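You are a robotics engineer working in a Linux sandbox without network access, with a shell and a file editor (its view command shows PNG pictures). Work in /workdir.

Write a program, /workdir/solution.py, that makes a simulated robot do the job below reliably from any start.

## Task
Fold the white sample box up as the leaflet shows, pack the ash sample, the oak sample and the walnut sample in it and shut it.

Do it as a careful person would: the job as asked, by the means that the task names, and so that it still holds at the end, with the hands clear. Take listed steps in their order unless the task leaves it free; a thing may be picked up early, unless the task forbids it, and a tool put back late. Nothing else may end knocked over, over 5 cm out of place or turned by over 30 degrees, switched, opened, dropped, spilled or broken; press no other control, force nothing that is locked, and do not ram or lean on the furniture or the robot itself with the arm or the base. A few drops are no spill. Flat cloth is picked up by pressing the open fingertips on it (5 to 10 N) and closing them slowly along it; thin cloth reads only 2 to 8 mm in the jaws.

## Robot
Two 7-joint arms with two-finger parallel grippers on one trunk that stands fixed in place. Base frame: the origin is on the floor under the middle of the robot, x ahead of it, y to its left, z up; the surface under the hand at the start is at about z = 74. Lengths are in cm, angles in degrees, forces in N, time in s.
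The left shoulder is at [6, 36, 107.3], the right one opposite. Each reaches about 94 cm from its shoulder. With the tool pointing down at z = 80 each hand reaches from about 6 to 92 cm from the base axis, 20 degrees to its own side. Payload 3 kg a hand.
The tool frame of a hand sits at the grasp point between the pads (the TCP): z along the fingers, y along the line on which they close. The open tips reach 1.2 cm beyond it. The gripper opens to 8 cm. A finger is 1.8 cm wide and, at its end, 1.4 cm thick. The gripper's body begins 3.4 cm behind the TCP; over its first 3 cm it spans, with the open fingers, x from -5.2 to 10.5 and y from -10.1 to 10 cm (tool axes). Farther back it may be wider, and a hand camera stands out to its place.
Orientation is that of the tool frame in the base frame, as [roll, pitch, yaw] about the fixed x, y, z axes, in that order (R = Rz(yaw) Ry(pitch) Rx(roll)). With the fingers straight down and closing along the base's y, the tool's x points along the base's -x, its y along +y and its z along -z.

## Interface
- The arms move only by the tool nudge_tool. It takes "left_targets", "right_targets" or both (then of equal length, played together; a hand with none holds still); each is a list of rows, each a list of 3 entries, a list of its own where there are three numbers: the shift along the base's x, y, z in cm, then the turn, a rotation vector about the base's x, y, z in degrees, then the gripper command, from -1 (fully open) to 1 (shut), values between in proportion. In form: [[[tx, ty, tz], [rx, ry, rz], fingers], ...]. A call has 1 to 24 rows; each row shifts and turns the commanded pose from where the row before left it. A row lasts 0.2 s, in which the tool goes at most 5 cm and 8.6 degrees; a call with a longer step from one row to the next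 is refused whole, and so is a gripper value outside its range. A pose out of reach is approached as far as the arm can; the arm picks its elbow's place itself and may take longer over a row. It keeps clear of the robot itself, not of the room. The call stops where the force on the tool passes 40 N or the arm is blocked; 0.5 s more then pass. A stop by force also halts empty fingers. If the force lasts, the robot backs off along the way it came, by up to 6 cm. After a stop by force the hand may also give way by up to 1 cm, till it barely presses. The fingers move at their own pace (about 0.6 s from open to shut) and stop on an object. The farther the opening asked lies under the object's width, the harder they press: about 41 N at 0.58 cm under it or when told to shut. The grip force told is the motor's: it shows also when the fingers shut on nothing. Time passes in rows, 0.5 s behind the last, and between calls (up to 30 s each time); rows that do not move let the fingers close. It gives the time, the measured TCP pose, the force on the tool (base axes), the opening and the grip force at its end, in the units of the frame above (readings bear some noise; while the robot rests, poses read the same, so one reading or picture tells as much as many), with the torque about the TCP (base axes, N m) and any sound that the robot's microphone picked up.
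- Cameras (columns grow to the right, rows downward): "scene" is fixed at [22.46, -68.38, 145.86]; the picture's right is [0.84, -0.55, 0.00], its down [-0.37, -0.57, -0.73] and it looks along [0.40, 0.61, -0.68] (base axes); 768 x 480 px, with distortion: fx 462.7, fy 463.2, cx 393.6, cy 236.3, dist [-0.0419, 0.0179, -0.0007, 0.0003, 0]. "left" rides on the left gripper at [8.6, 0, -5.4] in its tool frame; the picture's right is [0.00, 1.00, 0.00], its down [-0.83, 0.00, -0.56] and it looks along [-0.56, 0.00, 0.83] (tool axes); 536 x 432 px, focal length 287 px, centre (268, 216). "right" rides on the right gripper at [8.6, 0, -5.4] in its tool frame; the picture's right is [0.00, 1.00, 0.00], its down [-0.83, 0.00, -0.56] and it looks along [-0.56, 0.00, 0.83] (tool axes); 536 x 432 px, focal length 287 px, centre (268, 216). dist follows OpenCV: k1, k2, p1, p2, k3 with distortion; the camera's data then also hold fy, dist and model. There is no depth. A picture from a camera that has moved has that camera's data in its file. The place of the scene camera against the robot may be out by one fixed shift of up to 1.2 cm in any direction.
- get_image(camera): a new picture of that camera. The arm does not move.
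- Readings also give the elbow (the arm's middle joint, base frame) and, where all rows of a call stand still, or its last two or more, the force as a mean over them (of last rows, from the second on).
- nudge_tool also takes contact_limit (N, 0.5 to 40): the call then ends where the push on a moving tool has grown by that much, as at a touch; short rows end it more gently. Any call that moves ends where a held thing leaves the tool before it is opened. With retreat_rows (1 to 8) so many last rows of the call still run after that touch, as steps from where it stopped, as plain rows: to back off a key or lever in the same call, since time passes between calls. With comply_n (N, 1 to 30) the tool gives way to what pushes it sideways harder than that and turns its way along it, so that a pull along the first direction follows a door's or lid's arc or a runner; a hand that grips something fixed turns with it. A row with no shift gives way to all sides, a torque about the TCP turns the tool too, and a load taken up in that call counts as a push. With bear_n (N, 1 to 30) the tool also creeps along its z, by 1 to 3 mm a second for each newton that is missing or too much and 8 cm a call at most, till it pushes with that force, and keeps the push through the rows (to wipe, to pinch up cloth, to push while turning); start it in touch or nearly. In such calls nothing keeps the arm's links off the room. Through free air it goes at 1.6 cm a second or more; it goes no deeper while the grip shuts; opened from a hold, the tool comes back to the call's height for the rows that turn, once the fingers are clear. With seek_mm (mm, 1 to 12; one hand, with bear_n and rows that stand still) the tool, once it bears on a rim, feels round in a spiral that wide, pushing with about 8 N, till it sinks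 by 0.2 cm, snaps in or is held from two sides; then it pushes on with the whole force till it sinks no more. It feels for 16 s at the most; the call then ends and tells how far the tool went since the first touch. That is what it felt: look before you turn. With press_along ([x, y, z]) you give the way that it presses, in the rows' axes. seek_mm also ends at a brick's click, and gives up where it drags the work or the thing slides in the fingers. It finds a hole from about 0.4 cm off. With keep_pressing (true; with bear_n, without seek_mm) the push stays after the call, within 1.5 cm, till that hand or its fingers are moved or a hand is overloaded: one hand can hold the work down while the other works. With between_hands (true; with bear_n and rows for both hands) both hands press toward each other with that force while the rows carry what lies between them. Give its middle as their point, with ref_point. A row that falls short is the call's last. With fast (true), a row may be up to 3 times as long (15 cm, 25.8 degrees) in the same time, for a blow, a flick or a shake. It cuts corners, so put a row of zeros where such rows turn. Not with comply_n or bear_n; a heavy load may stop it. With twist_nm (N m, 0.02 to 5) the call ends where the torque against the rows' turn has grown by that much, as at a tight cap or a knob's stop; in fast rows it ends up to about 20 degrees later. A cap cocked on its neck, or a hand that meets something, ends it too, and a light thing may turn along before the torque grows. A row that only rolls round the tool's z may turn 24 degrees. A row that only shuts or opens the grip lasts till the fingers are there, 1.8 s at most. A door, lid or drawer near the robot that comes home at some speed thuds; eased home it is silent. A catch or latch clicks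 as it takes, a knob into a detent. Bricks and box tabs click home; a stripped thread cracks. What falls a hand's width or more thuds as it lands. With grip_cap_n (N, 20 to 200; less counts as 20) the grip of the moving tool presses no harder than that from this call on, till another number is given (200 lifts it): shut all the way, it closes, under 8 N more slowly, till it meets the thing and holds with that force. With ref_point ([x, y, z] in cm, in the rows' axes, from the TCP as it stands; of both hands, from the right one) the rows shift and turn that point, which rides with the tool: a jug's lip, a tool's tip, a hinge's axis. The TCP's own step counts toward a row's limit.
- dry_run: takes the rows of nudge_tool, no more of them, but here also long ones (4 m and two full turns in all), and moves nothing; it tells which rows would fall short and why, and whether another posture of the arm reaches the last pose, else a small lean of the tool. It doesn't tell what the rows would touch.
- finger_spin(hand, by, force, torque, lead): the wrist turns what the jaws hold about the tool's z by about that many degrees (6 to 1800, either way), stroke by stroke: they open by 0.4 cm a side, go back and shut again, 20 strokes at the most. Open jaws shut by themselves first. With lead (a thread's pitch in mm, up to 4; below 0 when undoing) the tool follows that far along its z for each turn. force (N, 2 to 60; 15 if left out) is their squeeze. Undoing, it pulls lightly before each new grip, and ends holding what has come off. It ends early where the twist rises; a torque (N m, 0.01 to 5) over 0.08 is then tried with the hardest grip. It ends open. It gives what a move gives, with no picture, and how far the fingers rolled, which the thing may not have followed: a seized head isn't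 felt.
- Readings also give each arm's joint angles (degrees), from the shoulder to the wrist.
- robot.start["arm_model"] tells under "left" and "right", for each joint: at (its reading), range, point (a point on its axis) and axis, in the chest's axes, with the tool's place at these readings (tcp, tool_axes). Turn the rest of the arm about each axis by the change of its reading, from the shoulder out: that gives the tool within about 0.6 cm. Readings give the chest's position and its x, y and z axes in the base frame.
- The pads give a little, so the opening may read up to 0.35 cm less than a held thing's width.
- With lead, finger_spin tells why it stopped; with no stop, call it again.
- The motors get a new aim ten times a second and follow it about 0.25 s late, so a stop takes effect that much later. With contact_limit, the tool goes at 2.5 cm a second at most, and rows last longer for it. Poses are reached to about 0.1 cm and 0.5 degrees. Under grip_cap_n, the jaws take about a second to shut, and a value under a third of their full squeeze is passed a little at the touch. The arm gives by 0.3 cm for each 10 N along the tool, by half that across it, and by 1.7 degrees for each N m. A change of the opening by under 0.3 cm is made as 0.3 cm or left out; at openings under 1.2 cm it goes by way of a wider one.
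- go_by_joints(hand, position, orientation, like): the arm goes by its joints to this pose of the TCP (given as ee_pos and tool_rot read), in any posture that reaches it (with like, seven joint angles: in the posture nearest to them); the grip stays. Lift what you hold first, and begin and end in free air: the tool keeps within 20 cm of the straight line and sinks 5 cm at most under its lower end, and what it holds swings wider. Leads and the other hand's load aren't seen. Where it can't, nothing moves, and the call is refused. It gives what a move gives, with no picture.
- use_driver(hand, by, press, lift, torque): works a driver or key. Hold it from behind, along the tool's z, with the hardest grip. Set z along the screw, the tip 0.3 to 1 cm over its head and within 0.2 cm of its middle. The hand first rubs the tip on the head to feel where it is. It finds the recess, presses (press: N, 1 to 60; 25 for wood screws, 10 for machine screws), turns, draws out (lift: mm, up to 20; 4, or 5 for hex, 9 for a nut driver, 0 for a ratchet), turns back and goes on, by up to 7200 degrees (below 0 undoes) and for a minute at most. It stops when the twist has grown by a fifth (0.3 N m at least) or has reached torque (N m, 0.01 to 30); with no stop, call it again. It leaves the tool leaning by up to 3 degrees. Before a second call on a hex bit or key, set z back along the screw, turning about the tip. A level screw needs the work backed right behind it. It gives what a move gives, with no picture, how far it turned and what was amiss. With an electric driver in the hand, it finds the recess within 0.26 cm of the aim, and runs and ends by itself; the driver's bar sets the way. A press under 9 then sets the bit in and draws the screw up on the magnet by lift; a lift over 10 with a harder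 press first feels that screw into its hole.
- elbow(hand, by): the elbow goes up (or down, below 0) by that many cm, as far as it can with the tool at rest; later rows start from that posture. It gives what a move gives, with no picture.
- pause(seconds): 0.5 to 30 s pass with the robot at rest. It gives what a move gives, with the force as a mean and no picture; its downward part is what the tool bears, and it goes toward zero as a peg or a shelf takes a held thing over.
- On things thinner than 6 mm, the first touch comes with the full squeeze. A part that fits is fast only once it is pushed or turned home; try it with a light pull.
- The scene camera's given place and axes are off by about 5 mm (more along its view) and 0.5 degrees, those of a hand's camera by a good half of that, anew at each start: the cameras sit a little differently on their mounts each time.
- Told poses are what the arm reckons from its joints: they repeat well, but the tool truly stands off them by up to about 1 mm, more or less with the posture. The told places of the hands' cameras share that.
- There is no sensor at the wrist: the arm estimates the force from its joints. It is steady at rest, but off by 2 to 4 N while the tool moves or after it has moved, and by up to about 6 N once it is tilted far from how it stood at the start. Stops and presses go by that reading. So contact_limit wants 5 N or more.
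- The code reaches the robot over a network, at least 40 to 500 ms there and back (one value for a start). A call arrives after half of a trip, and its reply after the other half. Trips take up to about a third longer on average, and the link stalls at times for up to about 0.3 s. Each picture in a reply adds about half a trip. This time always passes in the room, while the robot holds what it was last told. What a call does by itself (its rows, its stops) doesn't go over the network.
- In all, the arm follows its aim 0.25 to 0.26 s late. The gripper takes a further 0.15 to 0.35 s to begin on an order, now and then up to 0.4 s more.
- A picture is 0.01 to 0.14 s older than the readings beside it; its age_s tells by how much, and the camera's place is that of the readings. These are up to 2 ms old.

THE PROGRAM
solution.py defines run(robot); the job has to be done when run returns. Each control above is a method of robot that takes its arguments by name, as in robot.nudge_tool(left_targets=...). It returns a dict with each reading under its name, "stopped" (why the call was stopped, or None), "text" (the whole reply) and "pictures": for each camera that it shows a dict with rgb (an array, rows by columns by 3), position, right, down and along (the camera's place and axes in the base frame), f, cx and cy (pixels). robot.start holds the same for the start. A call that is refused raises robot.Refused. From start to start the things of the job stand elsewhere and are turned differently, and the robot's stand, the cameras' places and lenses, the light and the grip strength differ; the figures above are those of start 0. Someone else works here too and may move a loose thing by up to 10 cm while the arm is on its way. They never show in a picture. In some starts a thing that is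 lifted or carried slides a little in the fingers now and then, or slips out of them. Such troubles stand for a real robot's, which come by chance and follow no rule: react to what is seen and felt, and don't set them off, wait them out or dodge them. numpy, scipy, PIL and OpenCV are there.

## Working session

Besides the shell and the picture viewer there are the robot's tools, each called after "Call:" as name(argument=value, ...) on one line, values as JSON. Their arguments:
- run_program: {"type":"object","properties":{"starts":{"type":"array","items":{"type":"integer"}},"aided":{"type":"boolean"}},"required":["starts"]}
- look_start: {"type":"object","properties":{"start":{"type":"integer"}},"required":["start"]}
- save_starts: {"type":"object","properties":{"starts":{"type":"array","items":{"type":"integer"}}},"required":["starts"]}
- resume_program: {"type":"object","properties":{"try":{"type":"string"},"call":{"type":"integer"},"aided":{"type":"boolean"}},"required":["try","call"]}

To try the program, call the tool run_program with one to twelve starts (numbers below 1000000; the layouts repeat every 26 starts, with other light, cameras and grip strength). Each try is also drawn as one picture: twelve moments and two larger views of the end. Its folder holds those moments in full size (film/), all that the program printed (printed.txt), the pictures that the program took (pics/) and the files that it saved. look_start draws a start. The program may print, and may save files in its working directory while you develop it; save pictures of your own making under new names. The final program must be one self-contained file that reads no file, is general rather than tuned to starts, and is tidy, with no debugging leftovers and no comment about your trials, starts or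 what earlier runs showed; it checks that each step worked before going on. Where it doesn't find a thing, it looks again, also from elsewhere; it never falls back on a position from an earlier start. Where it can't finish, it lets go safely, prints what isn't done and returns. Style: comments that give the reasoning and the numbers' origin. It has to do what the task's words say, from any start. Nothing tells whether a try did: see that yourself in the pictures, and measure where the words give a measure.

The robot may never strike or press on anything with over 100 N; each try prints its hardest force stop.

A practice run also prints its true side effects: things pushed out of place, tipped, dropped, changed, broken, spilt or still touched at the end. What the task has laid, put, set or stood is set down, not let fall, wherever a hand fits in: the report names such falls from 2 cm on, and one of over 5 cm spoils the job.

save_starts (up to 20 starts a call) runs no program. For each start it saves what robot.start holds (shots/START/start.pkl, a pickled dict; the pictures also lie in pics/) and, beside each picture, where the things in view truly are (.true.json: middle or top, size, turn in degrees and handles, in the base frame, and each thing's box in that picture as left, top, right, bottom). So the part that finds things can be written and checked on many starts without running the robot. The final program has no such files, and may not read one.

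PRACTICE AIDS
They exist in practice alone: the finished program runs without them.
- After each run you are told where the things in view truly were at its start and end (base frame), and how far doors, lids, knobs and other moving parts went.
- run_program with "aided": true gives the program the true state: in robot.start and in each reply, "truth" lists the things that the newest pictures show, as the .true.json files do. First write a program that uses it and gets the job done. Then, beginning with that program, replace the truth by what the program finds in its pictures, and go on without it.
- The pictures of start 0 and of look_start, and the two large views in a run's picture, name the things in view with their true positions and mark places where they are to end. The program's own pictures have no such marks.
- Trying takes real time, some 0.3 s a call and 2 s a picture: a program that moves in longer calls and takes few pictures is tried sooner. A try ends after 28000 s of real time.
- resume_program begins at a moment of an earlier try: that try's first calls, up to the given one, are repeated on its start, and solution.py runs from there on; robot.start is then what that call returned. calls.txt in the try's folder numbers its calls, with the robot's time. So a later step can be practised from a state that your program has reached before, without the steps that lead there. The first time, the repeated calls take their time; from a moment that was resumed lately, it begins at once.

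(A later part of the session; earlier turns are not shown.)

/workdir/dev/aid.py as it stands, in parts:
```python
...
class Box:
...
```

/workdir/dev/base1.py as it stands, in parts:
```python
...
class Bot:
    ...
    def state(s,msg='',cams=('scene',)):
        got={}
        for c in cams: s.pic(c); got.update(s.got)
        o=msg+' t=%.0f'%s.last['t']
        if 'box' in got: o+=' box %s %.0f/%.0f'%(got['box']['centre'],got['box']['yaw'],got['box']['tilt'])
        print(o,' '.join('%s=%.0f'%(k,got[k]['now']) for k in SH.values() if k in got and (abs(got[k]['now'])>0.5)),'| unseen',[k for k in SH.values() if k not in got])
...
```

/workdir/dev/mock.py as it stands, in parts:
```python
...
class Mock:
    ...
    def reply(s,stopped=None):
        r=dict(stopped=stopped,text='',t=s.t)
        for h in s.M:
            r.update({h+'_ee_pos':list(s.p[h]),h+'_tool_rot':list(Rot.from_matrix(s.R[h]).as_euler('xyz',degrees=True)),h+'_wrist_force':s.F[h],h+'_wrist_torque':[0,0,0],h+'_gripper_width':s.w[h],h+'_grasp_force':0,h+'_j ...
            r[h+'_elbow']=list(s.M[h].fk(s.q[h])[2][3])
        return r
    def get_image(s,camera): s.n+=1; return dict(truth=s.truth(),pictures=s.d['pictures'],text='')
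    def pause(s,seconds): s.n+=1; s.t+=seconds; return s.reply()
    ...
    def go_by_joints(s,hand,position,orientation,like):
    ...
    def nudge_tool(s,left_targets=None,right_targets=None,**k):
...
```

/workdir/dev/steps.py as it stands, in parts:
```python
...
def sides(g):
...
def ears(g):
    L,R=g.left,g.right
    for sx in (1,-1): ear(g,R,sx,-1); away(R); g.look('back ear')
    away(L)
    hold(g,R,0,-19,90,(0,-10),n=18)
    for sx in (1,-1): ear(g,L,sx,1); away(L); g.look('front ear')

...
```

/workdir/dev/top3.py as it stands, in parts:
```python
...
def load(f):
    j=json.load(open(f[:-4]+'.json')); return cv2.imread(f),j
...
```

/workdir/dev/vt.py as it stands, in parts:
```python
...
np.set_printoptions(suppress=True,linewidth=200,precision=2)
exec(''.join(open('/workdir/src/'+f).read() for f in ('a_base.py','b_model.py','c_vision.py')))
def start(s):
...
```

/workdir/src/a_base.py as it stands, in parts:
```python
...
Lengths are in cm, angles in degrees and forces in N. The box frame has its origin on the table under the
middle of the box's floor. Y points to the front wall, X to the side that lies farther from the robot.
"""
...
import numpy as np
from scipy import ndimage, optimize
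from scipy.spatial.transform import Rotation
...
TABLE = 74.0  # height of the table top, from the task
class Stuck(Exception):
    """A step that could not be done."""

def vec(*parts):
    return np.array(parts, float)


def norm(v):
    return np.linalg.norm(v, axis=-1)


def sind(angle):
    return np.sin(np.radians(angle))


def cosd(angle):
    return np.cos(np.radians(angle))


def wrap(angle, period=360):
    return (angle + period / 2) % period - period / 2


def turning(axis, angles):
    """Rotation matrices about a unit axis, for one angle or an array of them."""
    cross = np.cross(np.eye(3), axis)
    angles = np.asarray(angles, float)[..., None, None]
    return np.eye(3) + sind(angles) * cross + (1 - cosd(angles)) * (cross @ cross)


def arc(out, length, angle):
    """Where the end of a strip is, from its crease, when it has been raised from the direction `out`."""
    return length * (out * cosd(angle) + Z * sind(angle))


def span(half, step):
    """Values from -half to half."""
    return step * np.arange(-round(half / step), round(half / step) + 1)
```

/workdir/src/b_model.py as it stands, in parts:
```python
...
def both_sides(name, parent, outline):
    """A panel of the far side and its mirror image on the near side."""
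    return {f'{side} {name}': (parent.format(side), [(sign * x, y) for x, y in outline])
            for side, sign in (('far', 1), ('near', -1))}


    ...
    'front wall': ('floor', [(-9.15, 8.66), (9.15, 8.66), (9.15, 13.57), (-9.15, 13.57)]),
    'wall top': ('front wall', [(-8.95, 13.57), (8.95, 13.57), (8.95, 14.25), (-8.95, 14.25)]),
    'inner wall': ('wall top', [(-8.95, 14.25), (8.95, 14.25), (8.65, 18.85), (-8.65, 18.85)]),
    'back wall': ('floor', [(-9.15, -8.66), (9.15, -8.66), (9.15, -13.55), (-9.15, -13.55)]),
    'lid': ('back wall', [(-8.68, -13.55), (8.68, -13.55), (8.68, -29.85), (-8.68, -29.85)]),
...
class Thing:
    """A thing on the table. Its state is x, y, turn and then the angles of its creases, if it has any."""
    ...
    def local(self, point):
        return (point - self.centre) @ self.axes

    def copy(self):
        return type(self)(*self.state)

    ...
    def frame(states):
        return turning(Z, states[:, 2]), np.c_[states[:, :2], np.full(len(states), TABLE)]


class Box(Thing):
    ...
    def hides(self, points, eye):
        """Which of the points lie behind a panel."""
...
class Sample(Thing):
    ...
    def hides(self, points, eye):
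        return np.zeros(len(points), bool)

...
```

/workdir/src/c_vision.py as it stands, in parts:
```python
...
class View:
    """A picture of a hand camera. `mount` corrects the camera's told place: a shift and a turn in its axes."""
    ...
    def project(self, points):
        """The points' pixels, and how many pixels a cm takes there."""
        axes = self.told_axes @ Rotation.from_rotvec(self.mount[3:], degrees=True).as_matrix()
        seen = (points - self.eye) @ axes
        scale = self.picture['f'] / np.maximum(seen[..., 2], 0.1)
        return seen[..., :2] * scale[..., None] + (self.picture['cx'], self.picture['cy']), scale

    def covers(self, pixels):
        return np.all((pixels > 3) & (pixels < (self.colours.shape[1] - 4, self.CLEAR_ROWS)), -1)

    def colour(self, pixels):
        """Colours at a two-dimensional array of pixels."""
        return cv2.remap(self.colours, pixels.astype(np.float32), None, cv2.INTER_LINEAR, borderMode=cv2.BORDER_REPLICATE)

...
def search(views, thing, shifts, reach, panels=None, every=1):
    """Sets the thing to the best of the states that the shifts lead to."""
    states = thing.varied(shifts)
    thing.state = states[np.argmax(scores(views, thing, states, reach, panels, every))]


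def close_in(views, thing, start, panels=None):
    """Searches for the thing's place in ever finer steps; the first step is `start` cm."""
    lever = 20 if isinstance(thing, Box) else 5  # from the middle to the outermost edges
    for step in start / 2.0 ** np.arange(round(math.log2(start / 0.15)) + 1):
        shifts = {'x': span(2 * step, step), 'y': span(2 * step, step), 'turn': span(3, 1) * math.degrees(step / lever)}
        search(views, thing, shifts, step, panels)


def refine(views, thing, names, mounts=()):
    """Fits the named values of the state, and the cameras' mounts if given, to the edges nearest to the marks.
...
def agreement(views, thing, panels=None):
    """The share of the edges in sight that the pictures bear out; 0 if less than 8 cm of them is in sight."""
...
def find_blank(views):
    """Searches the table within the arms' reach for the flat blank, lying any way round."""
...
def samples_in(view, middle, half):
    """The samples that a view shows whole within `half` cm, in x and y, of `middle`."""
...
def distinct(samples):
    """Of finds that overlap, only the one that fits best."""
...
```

```bash
cd /workdir; for r in 020 021 026 027 028 029; do echo "== $r"; sed -n '/^def run(robot):/,/^class Logged/p' runs/${r}_start10/solution.py | head -n 12 | grep -v '^class\|^$'; done; cat runs/030_start10/printed.txt | cut -c1-150 | tail -22; python3 - <<'E'
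import pickle
L=pickle.load(open('runs/030_start10/log.pkl','rb'))
print([l['r']['text'][-300:] for l in L if 'click' in l['r']['text']][:1]); print(L[3]['r'].keys())
L=pickle.load(open('runs/039_start10/log.pkl','rb'))
print([(l['r']['stopped'],l['r']['text'][:200]) for l in L if l['r'].get('stopped')][:1])
E
```

```text
== 020
def run(robot):
    g=Rig(robot,(-90,90)); g.look('start')
    sides(g); ears(g)
def run(robot):
    r=Logged(robot)
    try: _run(r)
    finally: r.save()
== 021
def run(robot):
    g=Rig(robot,(0,90)); g.look('start'); L,R=g.left,g.right
    away(R); travel(L,g.box.pose((-5,20,12),-90))
    pinch(g,R,-9.15,-4,90,(0,-15)); g.look()
    front_up(g,L)
def run(robot):
    r=Logged(robot)
    try: _run(r)
    finally: r.save()
== 026
def run(robot):
    g=Rig(robot,(0,90)); g.look('start'); L,R=g.left,g.right
    front_up(g,L); roll(g,L)
def run(robot):
    r=Logged(robot)
    try: _run(r)
    finally: r.save()
== 027
def run(robot):
    g=Rig(robot,(0,90)); g.look('start'); L,R=g.left,g.right
    front_up(g,L); roll(g,L)
def run(robot):
    r=Logged(robot)
    try: _run(r)
    finally: r.save()
== 028
def run(robot):
    g=Rig(robot,(0,90)); g.look('start'); L,R=g.left,g.right
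    front_up(g,L,first=False); roll(g,L)
def run(robot):
    r=Logged(robot)
    try: _run(r)
    finally: r.save()
== 029
def run(robot):
    g=Rig(robot,(0,90)); g.look('start'); L,R=g.left,g.right
    R.move(opening=3); away(R,14)
    for o in (1.5,1.0,0):
        L.move(opening=o); g.info(L,'close'); g.look('',('scene','left'))
    g.pause(2); L.move(opening=4); g.look('',('scene','left')); away(L,16); g.look('',('scene','left','right'))
    g.pause(10); g.look('',('scene',))
def run(robot):
    r=Logged(robot)
    try: _run(r)
[1] start t=295 box [49.45 -4.5 ] -0.2 LS=90 RS=90 RFE=90 LBE=87 RBE=86 FW=90 WT=98 IW=60
     down l [0.47 8.02 2.88] err [0.19 0.23 0.63] F [-1.11  2.1  16.8 ] w 2.25
         {'FW': 89.2, 'WT': 97.0, 'IW': 61.5} 9.5
     shut l [0.36 7.69 2.87] err [0.21 0.22 0.62] F [-1.09  4.68 16.9 ] w 1.83
         {'FW': 90.5, 'WT': 80.4, 'IW': 84.0} 35.8
     tilt 4 l [0.35 7.95 2.81] err [0.2  0.33 0.56] F [-1.16  8.18 18.  ] w 1.05
         {'FW': 89.7, 'WT': 70.1, 'IW': 106.9} 39.1
     tilt -4 l [0.37 8.13 2.76] err [0.23 0.16 0.51] F [ 2.97  1.66 12.9 ] w 0.93
         {'FW': 90.5, 'WT': 75.9, 'IW': 104.5} 40.9
     tilt 8 l [0.26 8.42 2.77] err [0.16 0.3  0.52] F [ 2.48  5.56 13.1 ] w 0.9
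         {'FW': 89.8, 'WT': 74.6, 'IW': 105.7} 40.8
   ! 14 heard: click, click
     tilt -8 l [0.33 8.28 2.69] err [0.16 0.   0.44] F [-1.46 -1.34  9.1 ] w 1.02
         {'FW': 90.5, 'WT': 79.7, 'IW': 100.8} 40.9
     tilt 0 l [0.35 8.35 2.64] err [0.16 0.05 0.39] F [ 0.34 -1.39  9.6 ] w 0.9
         {'FW': 90.0, 'WT': 79.5, 'IW': 100.9} 40.8
     open l [0.32 8.38 2.66] err [0.16 0.13 0.41] F [0.07 1.2  0.7 ] w 4.02
         {'FW': 89.5, 'WT': 79.2, 'IW': 99.8} 0.1
["1\nright_joint angles: [-66.2, -1.6, 104.9, 153.6, 53.1, 20.9, -99.3]\nright_elbow: [12.1, -30.0, 138.8]\nleft joints allow a turn about the tool's z of: [290.0, -80.0]\nchest position: [-0.0, 0.02, 107.28]\nchest axes: [[1.0, 0.0, 0.0001], [0.0, 1.0, -0.0001], [-0.0001, 0.0001, 1.0]]\nheard: click, click"]
dict_keys(['stopped', 'text', 't', 'left_ee_pos', 'left_tool_rot', 'left_wrist_force', 'left_wrist_torque', 'left_gripper_width', 'left_grasp_force', 'left_joint angles', 'left_elbow', 'right_ee_pos', 'right_tool_rot', 'right_wrist_force', 'right_wrist_torque', 'right_gripper_width', 'right_grasp_force', 'right_joint angles', 'right_elbow', "left joints allow a turn about the tool's z of", 'chest position', 'chest axes', 'truth'])
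[('stopped in row 4 (left hand): the held thing left the tool; the commanded pose is now the measured one', 't: 534.9\nleft_ee_pos: [82.0, 19.67, 80.07]\nleft_tool_rot: [179.9, -0.2, 17.9]\nleft_wrist_force: [1.8, 1.6, -0.6]\nleft_wrist_torque: [-0.36, 0.31, -0.13]\nleft_gripper_width: 0.0\nleft_grasp_force: 3.7\nl')]
```

```bash
cd /workdir/src && sed -i 's/^from scipy import ndimage, optimize/from scipy import ndimage, optimize, spatial/' a_base.py && cat >> c_vision.py <<'E'


def table_grid(xs, ys):
    return np.stack(np.meshgrid(xs, ys, [TABLE], indexing='ij'), -1)[:, :, 0]


def off_blank(view, box, grid, margin):
    """Which points of a grid on the table the view shows, at least `margin` cells clear of the blank."""
    covered = box.hides(grid.reshape(-1, 3) - 0.1 * Z, view.eye).reshape(grid.shape[:2])
    return view.covers(view.project(grid)[0]) & ~ndimage.maximum_filter(covered, 2 * margin + 1)


def find_table_edge(views, box):
    """The x of the table's front edge, which runs along y: the last long line that the views agree on.

    Lines on the floor lie far lower, so views from different x don't agree on them.
    """
    xs, lines = np.arange(30, box['x'], 0.2), []
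    grid = table_grid(xs, np.arange(-55, 33, 0.4))
    for view in views:
        colours, shown = view.colour(view.project(grid)[0]), off_blank(view, box, grid, 4)
        steps = [(b - a)[both] for a, b, both in zip(colours, colours[2:], shown[:-2] & shown[2:])]
        # The grain of the top gives steps of up to 0.07, its edge 0.2 and more.
        lines.append(xs[1:-1][[len(step) > 40 and norm(np.median(step, 0)) > 0.11 for step in steps]])
    agreed = [(a + b) / 2 for a, b in itertools.product(*lines) if abs(a - b) < 1.2]
    return max(agreed, default=None)


def find_obstacles(views, box, edge):
    """Points of the table behind the blank that the leaflet or other grey things cover in all views of them."""
    grid = table_grid(np.arange(edge + 25, 104, 0.4), np.arange(-65, 45, 0.4))
    grey, bare = np.zeros((2, *grid.shape[:2]), bool)
    for view in views:
        colours, shown = view.colour(view.project(grid)[0]), off_blank(view, box, grid, 2)
        blue = colours[..., 2] - colours[..., 0]
        if shown.any():
            wooden = blue < np.percentile(blue[shown], 15) + 0.3
            grey, bare = grey | shown & ~wooden, bare | shown & wooden
    # Patches under 5 cm across are samples or their labels.
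    patches, _ = ndimage.label(grey & ~bare)
    large = np.unique(patches[ndimage.minimum_filter(patches > 0, 12)])
    return grid[np.isin(patches, large)][:, :2]
E
cat > d_motion.py <<'E'


# ---------------------------------------------------------------------------------------------------------
# Motion
# ---------------------------------------------------------------------------------------------------------

TIP = 1.2  # the fingertips reach this far beyond the TCP
FINGER_HALF_WIDTH = 0.9
FINGER_THICKNESS = 1.4
OPEN = 8.0
NARROW = 1.3  # for touching things: fingers that press on each other jolt when they meet the table


class Pose:
    """A tool pose: its place, its turn about the upright, and how far the hand's body leans toward x and y.

    At yaw 0 the fingers close along y and the camera is on the robot's side of the hand.
    """

    def __init__(self, p, yaw=0.0, lean=(0, 0)):
        self.p, self.yaw, self.lean = np.array(p, float), float(yaw), np.array(lean, float)[:2]

    @property
    def axes(self):
        tilt = Rotation.from_rotvec([-self.lean[1], self.lean[0], 0], degrees=True).as_matrix()
        return tilt @ turning(Z, self.yaw) @ np.diag([-1.0, 1.0, -1.0])

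    def __add__(self, shift):
        return Pose(self.p + shift, self.yaw, self.lean)

    def at_height(self, z):
        return Pose((self.p[0], self.p[1], z), self.yaw, self.lean)

    def by(self, part):
        """The pose that puts this part of the hand, given in the tool's frame, where the TCP was."""
        return self + -(self.axes @ part)

    def toward(self, other, share):
        return Pose(self.p + share * (other.p - self.p), self.yaw + share * (other.yaw - self.yaw),
                    self.lean + share * (other.lean - self.lean))


class Hand:
    """One arm. `pose` follows the commanded pose, since the robot takes rows as steps from that."""

    def __init__(self, robot, name):
        self.robot, self.name, self.reply = robot, name, robot.start
        self.side = 1 if name == 'left' else -1
        self.shoulder = vec(6, 36 * self.side, 107.3)
        self.outward = -90 * self.side  # the yaw that turns the camera away from the other hand
        self.mount = np.zeros(6)
        self.opening = self.width
        self.pose = Pose((0, 0, 0))
        self.take_stock()

    def read(self, what):
        return np.array(self.reply[f'{self.name}_{what}'], float)

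    @property
    def width(self):
        return float(self.read('gripper_width'))

    def take_stock(self):
        """Takes the measured pose for the commanded one."""
        axes = Rotation.from_euler('xyz', self.read('tool_rot'), degrees=True).as_matrix()
        up = -axes[:, 2]
        lean = up[:2] * math.degrees(math.atan2(norm(up[:2]), up[2])) / max(norm(up[:2]), 1e-9)
        twist = Pose(up, 0, lean).axes.T @ axes
        yaw = -math.degrees(math.atan2(twist[1, 0], twist[0, 0]))
        self.pose = Pose(self.read('ee_pos'), self.pose.yaw + wrap(yaw - self.pose.yaw), lean)

    def view(self):
        return View(self.robot.get_image(camera=self.name)['pictures'][self.name], self.mount)

    def reaches(self, pose):
        """By the arm's model the wrist lies 20.7 cm up the tool's axis and 8.8 cm off it, at most 71.9 cm from
        the shoulder. The last centimetre is left out, as the elbow straightens fast there."""
        up = -pose.axes[:, 2]
        way = self.shoulder - pose.p - 20.7 * up
        return math.hypot(norm(way - up * (way @ up)) - 8.8, way @ up) < 70.8

    def reaching_for(self, point):
        """A pose with the fingertips' lowest edge at the point, leaning toward the shoulder no more than it must.

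        Beyond 28 degrees the camera would come down on the table.
        """
        way = (point - self.shoulder)[:2]
        yaw = math.degrees(math.atan2(way[1], way[0]))
        poses = (Pose(point, yaw, -lean * way / norm(way)).by((FINGER_HALF_WIDTH, 0, TIP)) for lean in range(0, 29, 4))
        return next((pose for pose in poses if self.reaches(pose)), None)

    def move(self, *way, step=4.0, opening=None, **options):
        """Goes through the poses in rows of at most `step` cm. Tells whether nothing stopped it."""
        self.opening = self.opening if opening is None else opening
        grip = float(np.clip(1 - 2 * self.opening / OPEN, -1, 1))
        stops = [self.pose]
        for goal in way or [self.pose]:
            start = stops[-1]
            turn = math.hypot(goal.yaw - start.yaw, norm(goal.lean - start.lean))
            n = max(1, math.ceil(max(norm(goal.p - start.p) / step, turn / 7.5) - 1e-9))
            stops += [start.toward(goal, (i + 1) / n) for i in range(n)]
        rows = [[(b.p - a.p).tolist(), Rotation.from_matrix(b.axes @ a.axes.T).as_rotvec(degrees=True).tolist(), grip]
                for a, b in zip(stops, stops[1:])]
        for i in range(0, len(rows), 24):
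            self.reply = self.robot.nudge_tool(**{self.name + '_targets': rows[i:i + 24]}, **options)
            free = not self.reply['stopped'] and 'short by' not in self.reply['text']
            self.pose = stops[min(i + 24, len(rows))]
            if not free:
                break
        if not free or 'bear_n' in options:
            self.take_stock()
        return free

    def press(self, newtons, along, *way, settle=0, **options):
        """Builds up a push during `settle` still rows and keeps it along the way."""
        return self.move(*[self.pose] * settle, *way, bear_n=newtons, press_along=along.tolist(), **options)

    def wait(self, seconds):
        self.reply = self.robot.pause(seconds=seconds)

    def rise(self, height):
        """Goes straight up till the TCP is at least this high over the table."""
        if self.pose.p[2] < TABLE + height - 0.2:
            self.move(self.pose.at_height(TABLE + height))
            self.take_stock()  # a hand that was pressing had been commanded deeper than it stood

    def swing(self, goal):
        """Goes by the joints into a posture with the elbow out, where the wrist is far from its singular pose.

        The elbow drifts during long straight moves, so each new approach starts from here.
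        """
        angles = Rotation.from_matrix(goal.axes).as_euler('xyz', degrees=True)
        like = [-55, 55, 62, 135, -70, 42, 50 + self.side * goal.yaw]
        try:
            self.reply = self.robot.go_by_joints(hand=self.name, position=goal.p.tolist(),
                                                 orientation=angles.tolist(), like=like)
        except self.robot.Refused:
            return  # nothing has moved, and the straight way is left
        self.pose = goal
        self.take_stock()

    def go(self, goal, opening=None, over=11):
        """Rises to `over` cm above the table, crosses, and comes down gently. Tells whether it got there."""
        above = goal.at_height(max(TABLE + over, goal.p[2]))
        self.rise(above.p[2] - TABLE)
        if norm(above.p - self.pose.p) > 6:
            self.swing(above + vec(0, 4 * self.side, 2))  # a little away from the other hand
        if not self.move(above, opening=opening, step=2.5):
            return False
        return above.p[2] - goal.p[2] < 0.05 or self.move(goal, step=1.0, contact_limit=12)

    def withdraw(self):
        """Waits high up on its own side."""
        self.go(Pose((48, 34 * self.side, TABLE + 28), self.outward / 2))
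E
cat > e_job.py <<'E'


# ---------------------------------------------------------------------------------------------------------
# The job
# ---------------------------------------------------------------------------------------------------------

class Rim:
    """The free edge of a panel, and the poses in which a finger meets it.

    A flat panel offers nothing to get under. But the pad, pushed hard against the cut edge, takes it along
    by friction as it rises, and a crease that has been bent once keeps a little of the bend.
    """

    def __init__(self, job, hand, crease, out, length, yaw, lean=(0, 0), opening=OPEN):
        self.job, self.hand, self.crease, self.out, self.length = job, hand, vec(*crease, 0), out, length
        self.yaw, self.lean, self.opening = yaw, vec(*lean), opening
        facing = out @ Pose(out, yaw).axes
        if abs(facing[1]) > 0.5:
            # The outer finger's pad does the work. A slight outward tilt keeps the inner finger off the card.
            self.part, self.tilt = vec(0, facing[1] * opening / 2, TIP), 2.5
        else:
            self.part, self.tilt = vec(-facing[0] * FINGER_HALF_WIDTH, 0, TIP), 0.0

    def pose(self, offset, tilt):
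        return self.job.at(self.crease + offset, self.yaw, self.lean + tilt * self.out[:2], self.part)

    def meeting(self, angle, off=0.0, tilt=0.0):
        """Up to 90 degrees the finger pushes on the edge, 0.9 cm above its tip; from there its tip is on the face."""
        if angle <= 90:
            offset = arc(self.out, self.length, angle) - 0.9 * Z + self.out * (CARD / 2 * sind(angle) + off)
        else:
            offset = arc(self.out, self.length - 0.9, angle) + arc(self.out, CARD / 2 + off, angle - 90)
        return self.pose(offset + Z * CARD / 2, tilt)

    def touch_down(self, over):
        """Sets the finger down beside the edge. Tells whether the table is there; if not, it goes below the edge."""
        start = self.pose(self.out * (self.length + 0.6), self.tilt)
        if not self.hand.go(start + 0.8 * Z, self.opening, over):
            raise Blocked
        if self.hand.move(start + -0.9 * Z, step=0.15, contact_limit=5):
            return False
        self.hand.move(self.hand.pose + -0.08 * Z)  # the card is only 0.3 cm thick, so every tenth counts
        return True

    def prise(self, push, angles, radius=None):
        """Pushes on the edge and rises along its arc. Tells whether the edge still pushed back at the end."""
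        hand, out, radius = self.hand, self.job.box.axes @ self.out, radius or self.length
        idle = hand.read('wrist_force') @ out
        hand.press(push, -out, settle=10)
        for start, end in zip((0, *angles), angles):
            # The push is kept up by creeping, which has to keep pace: under 1 cm a second while the edge is low.
            pace = (0.14 if end <= 30 else 0.25) * (radius / 4.5) ** 0.6
            steps = np.linspace(start, end, math.ceil(radius * math.radians(end - start) / pace) + 1)[1:]
            crease = hand.pose + -arc(out, radius, start)
            hand.press(push, -out, *[crease + arc(out, radius, angle) for angle in steps])
            held = hand.read('wrist_force') @ out - idle > 0.4 * push
            if not held and push > 12:  # gentler pushes are lost in the force reading's error
                break
        return held

    def back_off(self):
        self.hand.move(self.pose(self.out * (self.length + 0.6), self.tilt).at_height(self.hand.pose.p[2]), step=1.5)

    def lift(self, overhangs=False):
        """Raises the flat panel to about 50 degrees and stays on it."""
        if overhangs:
            self.tilt = 10  # below an edge that overhangs the table, the pad can lean in under it
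        if self.touch_down(11):
            # A crease resists most at about 15 degrees. Hard passes break it, until one doesn't slip.
            for push in (16, 17, 18, 19):
                held = self.prise(push, (15, 29))
                self.back_off()
                self.touch_down(0)
                if held:
                    break
        self.prise(10, (25, 48))

    def meet(self, angle):
        """Sets the finger behind a panel that already stands up."""
        self.tilt = 0.0
        if not self.hand.go(self.meeting(angle, 1.0), self.opening):
            raise Blocked

    def fold(self, start, goal, seconds, tilt=0.0):
        """Pushes the panel over, holds it there, and follows it back.

        A crease springs back to half of the fold, or to 0.6 of it after being held for 12 s.
        """
        way = [self.meeting(start + share * (goal - start), 0, self.tilt + share * (tilt - self.tilt))
               for share in np.linspace(0, 1, 12)]
        if self.hand.move(*way, step=0.7, contact_limit=20) and seconds:
            self.hand.wait(seconds)
        self.hand.move(*[self.meeting(angle, 0.7, tilt) for angle in np.linspace(goal, 0.5 * goal, 6)], step=1.5)


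class Job:
    WORK_Y = -4.0  # with the box's floor here, each hand reaches all that it has to
    # The lowest corners of the hand's body and of its camera, in the tool's frame
    HAND = np.array([(x, y, -3.4) for x in (-3.2, 3.2) for y in span(10, 2.5)]
                    + [(-5.2, 0, -4.3), (10.5, -2, -3.6), (10.5, 2, -3.6)])

    def __init__(self, robot):
        self.left, self.right = Hand(robot, 'left'), Hand(robot, 'right')
        self.box = self.edge = self.obstacles = self.work_x = None
        self.samples = []

    def at(self, point, yaw, lean=(0, 0), part=(0, 0, TIP)):
        """The pose that puts a part of the hand, by default the fingertips, at a point of the box's frame."""
        return Pose(self.box.point(point), yaw + self.box['turn'], self.box.axes[:2, :2] @ lean).by(part)

    def achieve(self, what, done, act, check, tries=4):
        """Acts and checks until it's done."""
        for _ in range(tries):
            if done():
                return
            try:
                act()
            except Blocked:
                pass  # something wasn't where it had been seen, which the check will show
            check()
        if not done():
            raise Stuck(what)

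    # ----- Looking ---------------------------------------------------------------------------------------

    def survey(self):
        """Finds the blank, the table's edge and what stands behind the blank."""
        for shift in (0, -3, 4):
            near, far = [], []
            for hand, x in ((self.right, 45.5), (self.left, 41.5)):
                for views, place in ((far, (68, 21, 104)), (near, (x, 21, 108))):
                    hand.go(Pose(vec(1, hand.side, 1) * place + vec(shift, 0, abs(shift))), OPEN)
                    views.append(hand.view())
            self.box = find_blank(near + far)
            self.edge = find_table_edge(near, self.box)
            if self.edge and max(agreement([view], self.box) for view in near + far) > 0.5:
                break
        else:
            raise Stuck('finding the blank and the edge of the table')
        self.obstacles = spatial.KDTree(np.r_[find_obstacles(far, self.box, self.edge), [[200, 0]]])
        # The near side and wing are best lifted where they overhang the table, by 3 and 2 cm. If that
        # would cramp the arms, they lie on it instead, with room for a finger beside them.
        self.work_x = self.edge + (11 if self.edge > 42 else 17.5)

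    def has_room(self, pose, opening, samples=()):
        """Whether the hand fits in there. The leaflet leans back by over 0.4 cm for each cm of height."""
        fingers = [(x, sign * (opening / 2 + y), TIP) for x in (-0.9, 0.9) for y in (0, 1.7) for sign in (-1, 1)]
        points = pose.p + np.r_[fingers, self.HAND] @ pose.axes.T
        shifted = points - 0.4 * np.outer(points[:, 2] - TABLE, X)
        return (self.obstacles.query(shifted[:, :2])[0].min() > 1.0
                and all(sample.gap(points[:len(fingers)]).min() > 0.4 for sample in samples))

    def fit(self, view, panels=()):
        """Brings the model up to date: its place and the angles of the given panels. Tells whether it fits."""
        families = {name: [name] for name in panels}
        for name, (parent, _) in PANELS.items():
            for family in families.values():
                if parent in family:
                    family.append(name)
        still = [name for name in Box.EDGES if not any(name in family for family in families.values())]
        for moved in (False, True):
            box = self.box.copy()
            if moved:
                search([view], box, {'x': span(15, 1.5), 'y': span(15, 1.5), 'turn': span(40, 4)}, 1.5, still, every=3)
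            close_in([view], box, 1.2 if moved else 0.6, still)
            for name in panels:
                search([view], box, {name: np.arange(0, 125, 1.0) - box[name]}, 0.12, families[name])
            refine([view], box, Thing.NAMES + list(panels))
            if agreement([view], box) > 0.3:
                self.box = box
                return True
        return False

    def look(self, hand, y, *panels, height=19):
        """Looks at the box from over its middle line, the camera 8.6 cm farther out than `y`."""
        for back, up in ((0, 0), (5, 6), (10, 12)):
            pose = self.at((0, y + back * hand.side, height + up), hand.outward)
            hand.rise(height + up)
            hand.move(pose)
            if self.fit(hand.view(), panels):
                return
        raise Stuck('finding the box again')

    def overlook(self):
        """Finds the flat blank again, from high enough to see all of it."""
        for y in (0, -12):
            self.right.go(Pose(self.box.point((0, -7, 32)) + vec(-9, y, 0)), over=32)
            if self.fit(self.right.view()):
                return
        raise Stuck('finding the blank again')

    def calibrate(self):
        """Finds how the cameras really sit, from views of the flat blank with the hands turned two ways."""
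        for _ in range(3):
            views = []
            for hand, across, along in ((self.right, -12, -25), (self.left, 0, 12)):
                for pose in (self.at((-9, across, 30), 0), self.at((0, along, 22), hand.outward)):
                    hand.go(pose, OPEN)
                    views.append(hand.view())
                hand.withdraw()
            close_in(views, self.box, 0.6)
            for _ in range(2):
                refine(views, self.box, Thing.NAMES, [self.left.mount, self.right.mount])
            if min(agreement([view], self.box) for view in views) > 0.55:
                return
            self.left.mount[:] = self.right.mount[:] = 0
            self.place_blank()  # the views disagree: the blank has been moved meanwhile
        raise Stuck('measuring the blank')

    def find_samples(self, count):
        """Looks from more and more places until it has seen so many samples on the table."""
        found = []
        for x, y in ((self.edge + 7.5, 22), (70, 16), (self.edge + 4, 12), (62, 30), (78, 20), (58, 8)):
            self.left.go(Pose((x, y, TABLE + 29)), over=29)
            seen = samples_in(self.left.view(), (self.edge + 29, 12), (30, 36))
            outside = [sample for sample in seen if max(np.abs(self.box.local(sample.centre))) > 9]
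            found = distinct(found + outside)
            if len(found) >= count:
                self.samples = found[:count]
                return
        raise Stuck('finding the samples')

    # ----- Making room -----------------------------------------------------------------------------------

    @staticmethod
    def grasp(sample):
        """Across the sample's middle, where it hangs level, with the fingertips 0.5 cm over what it lies on."""
        return Pose(sample.centre + (0.5 + TIP) * Z, wrap(sample['turn'] + 60, 180) - 60)

    def can_grasp(self, sample, others):
        grasp = self.grasp(sample)
        return self.left.reaches(grasp) and self.has_room(grasp, 5.6, others)

    def others(self, sample):
        return [other for other in self.samples if other is not sample]

    def is_parked(self, sample, others):
        """Clear of the blank's working place and of the finger that lifts its front wall, and ready to be taken."""
        return sample.rim[:, 1].min() > self.WORK_Y + 23 and self.can_grasp(sample, others)

    def parking_place(self, sample):
        """The free place nearest to the table's edge, just beside where the blank will lie."""
        others = self.others(sample)
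        for x in np.arange(self.edge + 6, 82):
            for y, turn in ((29.5, 90), (27, 0), (35, 0)):
                place = Sample(x + (0 if turn else 3.5), self.WORK_Y + y, turn)
                if self.is_parked(place, others) and all(other.gap(place.rim).min() > 4 for other in others):
                    return place
        return None

    def pick(self, sample, floor=0.0):
        """Takes a sample, after a last look from just above it. Tells whether it's in the hand."""
        hand = self.left
        hand.go(self.grasp(sample) + 12 * Z, 5.6)
        seen = [new for new in samples_in(hand.view(), sample.centre, (1.6, 1.6))
                if abs(wrap(new['turn'] - sample['turn'], 180)) < 10 and norm(new.centre - sample.centre) < 2.5]
        if not seen:
            return False
        grasp = self.grasp(seen[0]) + floor * Z
        grasp.yaw = hand.pose.yaw + wrap(grasp.yaw - hand.pose.yaw, 180)
        hand.move(grasp + 6 * Z)
        if hand.move(grasp, step=0.8, contact_limit=10):
            hand.move(opening=0, grip_cap_n=200)
            if self.holds_sample():
                return True
            hand.move(opening=5.6)
        hand.rise(11)
        return False

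    def holds_sample(self):
        return abs(self.left.width - 3.9) < 0.4

    def carry(self, *way):
        """Tells whether the sample is still in the hand at the end of the way."""
        return all(self.left.move(pose, step=1.5) and self.holds_sample() for pose in way)

    def set_down(self, pose):
        """Lowers the sample till it touches, and lets go only if it lies flat there."""
        hand = self.left
        free = hand.move(pose + 1.0 * Z, step=1.0, contact_limit=10)
        if free and hand.move(pose + -0.15 * Z, step=0.3, contact_limit=6) or hand.pose.p[2] < pose.p[2] + 0.6:
            hand.move(opening=4.5)
            return True
        return False

    def bring(self, sample, goal, over, floor=0.0):
        """Brings a sample to the goal, no higher than it must. If that is in the way, it goes back where it was."""
        hand = self.left
        if self.pick(sample, floor):
            start = hand.pose
            if not (self.carry(start + over * Z, goal + over * Z) and self.set_down(goal)) and self.holds_sample():
                self.carry(hand.pose.at_height(start.p[2] + over), start + over * Z)
                self.set_down(start) or hand.move(opening=4.5)
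            hand.rise(11)

    def drag(self, sample):
        """Slides a sample that can't be taken where it lies toward the hand's shoulder, a fingertip on its top."""
        hand = self.left
        spine = sample.point(np.outer(span(3.5, 0.5), X) + Z * Sample.SIZE[2])
        for point in sorted(spine, key=lambda point: norm(point - hand.shoulder)):
            pose = hand.reaching_for(point)
            if pose and self.has_room(pose, NARROW):
                goal = vec(max(self.edge + 14, 66), self.WORK_Y + 26, point[2])
                way = (goal - point) * min(1, 13 / norm(goal - point))
                if hand.go(pose + 1.2 * Z, NARROW) and not hand.move(pose + -0.6 * Z, step=0.2, contact_limit=5):
                    hand.press(7, -Z, *[hand.pose + way * share for share in np.linspace(0, 1, 18)[1:]], settle=3)
                hand.rise(11)
                return
        raise Stuck('reaching a sample')

    def clear_table(self):
        """Sets the samples down beside the place where the box will be folded."""
        def in_the_way():
            loose = [sample for sample in self.samples if not self.is_parked(sample, self.others(sample))]
            return sorted(loose, key=lambda sample: norm(sample.centre - self.left.shoulder))

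        def move_one():
            for sample in in_the_way() + self.samples:
                place = self.can_grasp(sample, self.others(sample)) and self.parking_place(sample)
                if place and (sample in in_the_way() or place['x'] < sample['x'] - 3):
                    return self.bring(sample, self.grasp(place), over=2.8)
                if sample is in_the_way()[-1] and any(not self.can_grasp(s, self.others(s)) for s in in_the_way()):
                    return self.drag(next(s for s in in_the_way() if not self.can_grasp(s, self.others(s))))

        self.right.withdraw()
        self.find_samples(3)
        self.achieve('making room', lambda: not in_the_way(), move_one, lambda: self.find_samples(3), tries=12)
        self.left.withdraw()

    def misplacement(self, box):
        """How far the blank's two ends are from their working place in x, and its floor in y."""
        ends = box.point([(0, 12, 0), (0, -28, 0)])
        return vec(*(ends[:, 0] - self.work_x), box['y'] - self.WORK_Y)

    def pushes(self):
        """The ways in which a finger could push the blank, each as the hand, its poses and the blank's last place.

        A thin sheet that is pushed off its middle slides and turns; the lever is set against the sheet's
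        mean square radius, 210 cm2 about a point 7 cm behind the floor's middle.
        """
        spots = [((x * sign, y), X * sign) for sign in (1, -1)
                 for x, y in ((8.8, 17.5), (14.1, 6), (14.1, -2), (14.0, -7), (13.9, -10), (12.9, -21), (12.9, -25.5))]
        spots += [((x, -34.1), -Y) for x in (-4, 0, 4)] + [((0, 18.85), Y)]
        for spot, out in spots:
            spot, box = vec(*spot, 0), self.box.copy()
            hand = self.left if box.point(spot)[1] > 0 else self.right
            first = hand.reaching_for(box.point(spot + 3 * out))
            if first is None:
                continue
            axes = Pose(spot, first.yaw).axes

            def finger(box, off):
                facing = box.axes @ out @ axes
                stand_off = FINGER_HALF_WIDTH * abs(facing[0]) + (NARROW / 2 + FINGER_THICKNESS) * abs(facing[1])
                middle = box.point(spot + out * (stand_off + off))
                return Pose(middle + axes[:, 0] * FINGER_HALF_WIDTH, first.yaw, first.lean).by((FINGER_HALF_WIDTH, 0, TIP))

            way = [finger(box, 1.3), finger(box, 0)]
            # A leaning finger's far edge is off the table, so it can only draw the blank toward the robot.
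            draws = (box.axes @ out) @ axes[:, 0] < -0.5
            if not (self.has_room(way[0], NARROW, self.samples) and (draws or not first.lean.any())):
                continue
            lever = np.cross(spot + 7 * Y, -out)[2]
            slide = 0.5 / (1 + lever ** 2 / 210)
            for _ in range(30):
                middle = box.point(-7 * Y - slide * out)
                box['turn'] += math.degrees(slide * lever / 210)
                box.state[:2] = (middle + box.axes @ Y * 7)[:2]
                way.append(finger(box, 0))
                if not hand.reaches(way[-1]):
                    break
                yield hand, way.copy(), box.copy()

    def push_blank(self):
        """Makes the push that brings the blank nearest to its working place."""
        choice = min(self.pushes(), key=lambda push: norm(self.misplacement(push[2])), default=None)
        if choice is None:
            raise Stuck('getting at the blank')
        hand, way, box = choice
        if hand is self.left:
            self.right.withdraw()
        if hand.go(way[0] + 1.0 * Z, NARROW):
            hand.move(way[0] + -0.3 * Z, step=0.2, contact_limit=5)
            z = hand.pose.p[2] + 0.03
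            hand.move(hand.pose.at_height(z))
            if hand.move(*[pose.at_height(z) for pose in way[1:]], step=0.6, contact_limit=12):
                self.box = box
            hand.move(hand.pose + (way[0].p - way[1].p) / 2 + 0.3 * Z)
        if hand is self.left:
            hand.withdraw()

    def place_blank(self):
        def placed():
            return np.all(np.abs(self.misplacement(self.box)) < (0.9, 0.9, 1.5))

        self.overlook()
        self.achieve('moving the blank within reach', placed, self.push_blank, self.overlook, tries=16)

    # ----- Folding ---------------------------------------------------------------------------------------

    def hold(self, hand, x, y, lean, newtons):
        """Presses the card onto the table with open fingers, whose two tips keep it from turning."""
        pose = self.at((x, y, CARD), hand.outward, (0, lean * hand.side))
        if not hand.go(pose + 1.3 * Z, OPEN):
            raise Blocked
        hand.move(pose + -1.0 * Z, step=0.3, contact_limit=8)
        hand.press(newtons, -Z, settle=8, keep_pressing=True)

    def pinch(self, hand, pose, opening, **options):
        """Shuts the fingers on a standing panel."""
        if not hand.go(pose, opening):
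            raise Blocked
        hand.move(opening=0, **options)
        if not 0.1 < hand.width < 0.7:
            hand.move(opening=opening)
            raise Blocked

    def let_go(self, hand):
        if hand.opening < NARROW:
            hand.move(opening=3.2)
        hand.rise(13)

    def overhangs(self, x, y):
        return self.box.point((x, y, 0))[0] < self.edge - 0.5

    def fold_sides(self):
        """Leaflet step 2. The floor is held close by while the sides are lifted, which leaves no room to fold them
        right over; for that the front wall is held instead."""
        def raise_side():
            self.hold(self.left, 0, 4.5, 15, 26)
            rim = Rim(self, self.right, (9.15 * sign, -4.5), sign * X, 4.95, 90, (0, -20 if sign > 0 else -15))
            rim.lift(self.overhangs(14.1 * sign, -4.5))
            rim.fold(55, 70, 0, rim.tilt)

        def fold_side():
            self.hold(self.left, 0, 16.6, 10, 20)
            rim = Rim(self, self.right, (9.15 * sign, 3), sign * X, 4.95, 90, (0, -15))
            rim.meet(self.box[name])
            rim.fold(self.box[name], 143, 12)

        for act, enough in ((raise_side, 22), (fold_side, 76)):
            for name, sign in (('far side', 1), ('near side', -1)):
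                self.achieve(f'folding up the {name}', lambda: self.box[name] > enough, act,
                             lambda: self.look(self.right, -12, name))

    def push_ear(self, hand, sign, end):
        """Sweeps an ear round to 150 degrees with the shut fingers.

        They push low down and lean away from it at first: a push on its top would tip the side over instead.
        """
        def pose(angle, off=0.0):
            along, behind = vec(-sign * sind(angle), end * cosd(angle), 0), vec(sign * cosd(angle), end * sind(angle), 0)
            early = np.clip((105 - angle) / 30, 0, 1)
            half = FINGER_HALF_WIDTH * abs(cosd(angle)) + FINGER_THICKNESS * abs(sind(angle))
            tip = vec(9.25 * sign, 8.32 * end, 1.6 - 0.6 * early) + 4.2 * along + behind * (CARD / 2 + half + off)
            return self.at(tip, 0, behind[:2] * early * (8 + 9 * abs(sind(angle))))

        if not hand.go(pose(0, 1.5), 0):
            raise Blocked
        if hand.move(*map(pose, np.linspace(0, 150, 11)), step=1.3, contact_limit=15):
            hand.wait(4)
            hand.move(*[pose(angle, 0.5) for angle in np.linspace(150, 105, 4)], step=1.5)

    def fold_ears(self):
        """Leaflet step 3. Each hand folds the ears at its own end while the other holds the far end down."""
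        def fold():
            self.hold(holder, 0, y, 10, 20)
            self.push_ear(hand, sign, hand.side)

        for end, hand, holder, y in (('back', self.right, self.left, 16.6), ('front', self.left, self.right, -19)):
            for side, sign in (('far', 1), ('near', -1)):
                name = f'{side} {end} ear'
                self.achieve(f'folding in the {name}', lambda: self.box[name] > 72, fold,
                             lambda: self.look(hand, 12 * hand.side, f'{side} side', name))
            if hand is self.right:
                holder.rise(13)

    def raise_front(self):
        """Leaflet step 4. Front wall, wall top and inner wall are lifted as one strip, 10.2 cm long."""
        hand = self.left
        rim = Rim(self, hand, (-1, 8.66), Y, 10.2, 0)
        # A hard pass on the inner wall's own arc lifts the edge a little; a gentler, wider one bends the strip at its root.
        rim.touch_down(11)
        rim.prise(15, (15, 29), 5.3)
        rim.back_off()
        rim.touch_down(0)
        rim.prise(9, (15, 30), 8.0)
        rim.length = 9.6  # the strip bows a little under the push
        rim.fold(38, 82, 6, rim.tilt)

    def roll_over(self):
        """Leaflet step 5. One finger's back pushes the strip upright and bends it over the ears. That brings the
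        other finger down outside the front wall, so that closing them presses the two walls together."""
        hand, opening = self.left, 5.3

        def pose(y, z):
            return self.at((0, y, z), 0, part=(0, -opening / 2 - FINGER_THICKNESS, TIP))

        def behind(angle, off=0.0):
            return pose(8.66 + 10.2 * cosd(angle) + off, 10.2 * sind(angle) - 1.2)

        start = min(self.box['front wall'], 60)
        if not (hand.go(behind(start, 2.0), opening, over=13)
                and hand.move(*map(behind, np.linspace(start, 88, 7)), step=1.0, contact_limit=15)):
            raise Blocked
        hand.move(pose(7.0, 8.4), pose(5.5, 7.0), pose(4.3, 5.4), pose(4.3, 2.3), step=0.7, contact_limit=25)
        for width in (4, 3, 2.3):
            hand.move(opening=width)
        self.let_go(self.right)  # the box has to be free to settle between the fingers
        hand.move(self.at((0, 8.3, 1.4), 0), step=0.3)
        hand.move(opening=0, grip_cap_n=200)
        # Rocking the grip drives the inner wall's foot home, till the tabs click into their slots.
        upright = hand.pose
        for lean in (4, -4, 8, -8, 0, 10, -10, 0, 12, -12):
            if 'click' in hand.reply['text']:
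                break
            hand.move(Pose(upright.p, upright.yaw, (0, lean)))
        hand.move(upright)
        hand.move(opening=4)

    def fold_front(self):
        def held(act):
            self.pinch(self.right, self.at((-9.15, -4, 2.6), 90, (0, -15)), 4, grip_cap_n=200)
            act()

        def check():
            self.look(self.left, 12, 'front wall', 'wall top', 'inner wall')

        def check_locked():
            locked = {'front wall': 89.5, 'wall top': 79.5, 'inner wall': 100, 'far side': 89.5, 'near side': 89.5,
                      'far front ear': 90, 'near front ear': 90}
            for name, angle in locked.items():
                self.box[name] = angle
            self.look(self.left, 12, 'front wall')

        self.achieve('raising the front wall', lambda: self.box['front wall'] > 25, lambda: held(self.raise_front), check)
        self.achieve('locking the front wall', lambda: self.box['front wall'] > 85, lambda: held(self.roll_over), check_locked)

    def fold_lid_rims(self):
        """Leaflet step 6. The wings have to stand square to go in past the sides. The flap is left at about 60
        degrees: then it presses on the front wall from inside, which is what keeps the lid shut."""
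        def fold():
            self.hold(self.left, x, -16, 10, 30)
            angle = self.box[name]
            if sign:
                rim = Rim(self, self.right, (8.68 * sign, -25), sign * X, 4.2, 90, (0, -12))
            else:
                rim = Rim(self, self.right, (0, -29.85), -Y, 4.25, 90, opening=NARROW)
            if angle < 22:
                rim.lift(self.overhangs(12.9 * sign, -25))
            else:
                rim.meet(angle)
            more = 2 * (enough + 3 - angle) if angle > enough - 12 else 0  # it has been folded once, not far enough
            rim.fold(55 if angle < 22 else angle, goal + more, 12, 8 if sign else 5)

        for name, sign, x, goal, enough in (('far wing', 1, -1.3, 154, 87), ('near wing', -1, 1.3, 154, 87),
                                            ('flap', 0, 1.3, 101, 50)):
            self.achieve(f'folding up the {name}', lambda: self.box[name] > enough, fold,
                         lambda: self.look(self.right, -27, name))

    @staticmethod
    def on_lid(raised, along, off=0.0):
        """A point `along` the lid and `off` its inner side, when back wall and lid are raised by so much in all.

        The back wall goes first, until it meets the ears at 90 degrees.
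        """
        return (vec(0, -8.66, CARD / 2) + arc(-Y, 4.89, min(raised, 90)) + arc(-Y, along, raised)
                + arc(-Y, off, raised + 90))

    def raise_back(self):
        """Leaflet step 7. The lid is swung up by its far wing while the other hand holds the near side."""
        def wing(angle):
            return self.at(self.on_lid(angle, 12.3, 3.0) + 8.55 * X, 90, (0, np.interp(angle, (0, 88), (-5, 42))), (0, 0, 0.4))

        def act():
            hand, start = self.right, self.box['back wall']
            self.pinch(self.left, self.at((-9.15, 4, 2.6), -90, (0, 18)), 4, grip_cap_n=200)
            self.pinch(hand, wing(start), 3.2, grip_cap_n=20)
            if hand.move(*map(wing, np.linspace(start, 88, 12)), step=1.0, contact_limit=15):
                hand.wait(10)
                hand.move(*map(wing, np.linspace(88, 55, 5)), step=1.5)
            hand.move(opening=3.2)
            hand.move(hand.pose + -7 * hand.pose.axes[:, 2])
            self.let_go(self.left)

        self.achieve('raising the back wall', lambda: self.box['back wall'] > 22, act,
                     lambda: self.look(self.right, -22, 'back wall', 'lid', height=27))
        self.right.withdraw()

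    # ----- Packing and shutting --------------------------------------------------------------------------

    def look_inside(self):
        self.look(self.left, 6, height=15)
        seen = samples_in(self.left.view(), self.box.centre, (8, 6))
        return [sample for sample in seen if np.all(np.abs(self.box.local(sample.centre)) < 8)]

    def pack(self):
        """Lays the samples side by side, from front to back. There is no room for fingers beside the walls, so the
        first two go in near the middle and are then pushed apart."""
        hand, inside = self.left, []

        def place(x):
            return self.at((x, -0.6, CARD + 0.5), -90)

        def side_of(sample):
            """1 or -1 for a sample that lies straight in one half of the box, otherwise 0."""
            x, y, _ = self.box.local(sample.centre)
            straight = abs(wrap(sample['turn'] - self.box['turn'] - 90, 180)) < 12 and -2.5 < y < 1
            return int(np.sign(x)) if straight and abs(x) > 3 else 0

        def spread():
            if hand.go(place(0), 0, over=9):
                hand.move(opening=4.8)  # the fingers' backs leave a gap of 8 cm
                hand.move(opening=4)
            hand.rise(9)

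        def act():
            free = [side for side in (1, -1) if side not in map(side_of, inside)]
            astray = [sample for sample in inside if not side_of(sample)]
            if free and astray:
                return self.bring(astray[0], place(3.7 * free[0]), over=2.5, floor=CARD)
            if not free and min(abs(self.box.local(sample.centre)[0]) for sample in inside) < 5.6:
                return spread()
            self.find_samples(3 - len(inside))
            sample = max(self.samples, key=lambda sample: sample.shade)  # ash is the palest, walnut the darkest
            if not self.can_grasp(sample, self.others(sample)):
                return self.drag(sample)
            self.bring(sample, place(3.7 * free[0] if free else 0), over=6)

        def check():
            inside[:] = self.look_inside()

        self.achieve('packing the samples', lambda: len(inside) == 3, act, check, tries=12)

    def close_lid(self):
        """Leaflet step 8. The right hand swings the lid over, and the left one tucks the flap in."""
        left, right = self.left, self.right

        def closer(gape):
            """The front finger is on the lid; toward the end the rear one comes to lie behind the back wall."""
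            tilt = np.interp(gape, (0, 24, 60), (11, 34, 30))
            along = np.interp(gape, (0, 24, 30, 70, 130), (9.1, 9.0, 9.0, 14.0, 15.0))
            return self.at(self.on_lid(180 - gape, along, -CARD / 2), 0, (0, -tilt), (0, OPEN / 2 + FINGER_THICKNESS, TIP))

        def facing(point):
            return self.at(point, -90, (0, 25), (-FINGER_HALF_WIDTH, 0, TIP))

        def tucker(gape, flap, along=3.4, off=0.0):
            """On the flap's outside. The rear finger of the other hand has nudged the box 0.5 cm forward by then."""
            return facing(self.on_lid(180 - gape, 16.3) + 0.5 * Y + arc(-Y, along, 180 - gape + flap)
                          + arc(-Y, CARD / 2 + off, 90 - gape + flap))

        gape, flap = min(180 - self.box['back wall'] - 0.77 * self.box['lid'], 146), self.box['flap']
        if not left.go(facing((0, 10.5, 4.3)), 6):
            raise Blocked
        left.move(facing((0, 8.9, 4.3)), step=0.3)  # keeps the light box from sliding away while the lid comes over
        if not (right.go(closer(max(gape, 52)) + -3 * Y, OPEN, over=24)
                and right.move(*map(closer, np.linspace(max(gape, 52), 52, 14)), step=1.0, contact_limit=20)):
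            raise Blocked
        left.move(facing((0, 14.5, 4.3)))
        right.move(*map(closer, np.linspace(52, 24, 8)), step=0.7, contact_limit=20)
        left.move(tucker(24, flap, off=1.5) + 3 * Y, tucker(24, flap, off=1.0))
        # At 105 degrees the flap's edge passes 0.6 cm inside the wall's top. The finger slides up it as it sinks.
        left.move(*[tucker(24, angle) for angle in np.linspace(flap, 105, 8)], step=0.4, contact_limit=15)
        for gape, along in ((20, 3.4), (17, 3.2), (14, 2.6), (12, 2.1)):
            right.move(closer(gape), step=0.4)
            left.move(tucker(gape, 105, along), step=0.4)
        left.move(left.pose + vec(0, 4, 1), step=1.0)
        if right.move(*map(closer, np.linspace(12, 0, 5)), step=0.3, contact_limit=25):
            right.wait(15)  # the creases of back wall and lid lose some of their spring meanwhile
        right.move(right.pose + vec(0, -1, 2), step=0.3)

    def shut(self):
        def check():
            self.right.withdraw()
            self.right.wait(8)
            for name, angle in (('back wall', 90), ('lid', 90), ('flap', 90)):
                self.box[name] = angle
            self.look(self.left, 14, 'lid', height=16)
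            if self.box['lid'] < 85:
                self.box['flap'] = 60
                self.look(self.right, -14, 'back wall', 'lid', height=30)

        self.achieve('shutting the lid', lambda: self.box['lid'] > 85, self.close_lid, check, tries=3)


def run(robot):
    job = Job(robot)
    steps = [job.survey, job.clear_table, job.place_blank, job.calibrate, job.fold_sides, job.fold_ears, job.fold_front,
             job.fold_lid_rims, job.raise_back, job.pack, job.shut]
    try:
        while steps:
            steps[0]()
            steps.pop(0)
        print('The box is folded, packed and shut.')
    except (Stuck, robot.Refused) as trouble:
        print(f'Gave up at: {trouble}. Not done:', ', '.join(step.__name__.replace('_', ' ') for step in steps))
    for hand in (job.left, job.right):
        job.let_go(hand)
    for hand in (job.left, job.right):
        hand.withdraw()
E
python3 - <<'E'
s=open('a_base.py').read()
s=s.replace('''def vec(*parts):''','''class Blocked(Exception):
    """A hand met something on its way; worth a new look and another try."""


def vec(*parts):''')
open('a_base.py','w').write(s)
E
python3 - <<'E'
import pickle
print({tuple(round(v,1) for v in pickle.load(open(f'/workdir/shots/{s}/start.pkl','rb'))['arm_model']['left']['point'][1])+(round(pickle.load(open(f'/workdir/shots/{s}/start.pkl','rb'))['chest position'][2]),) for s in range(26)})
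E
```

```text
{(6.0, 36.0, 0.0, 107)}
```

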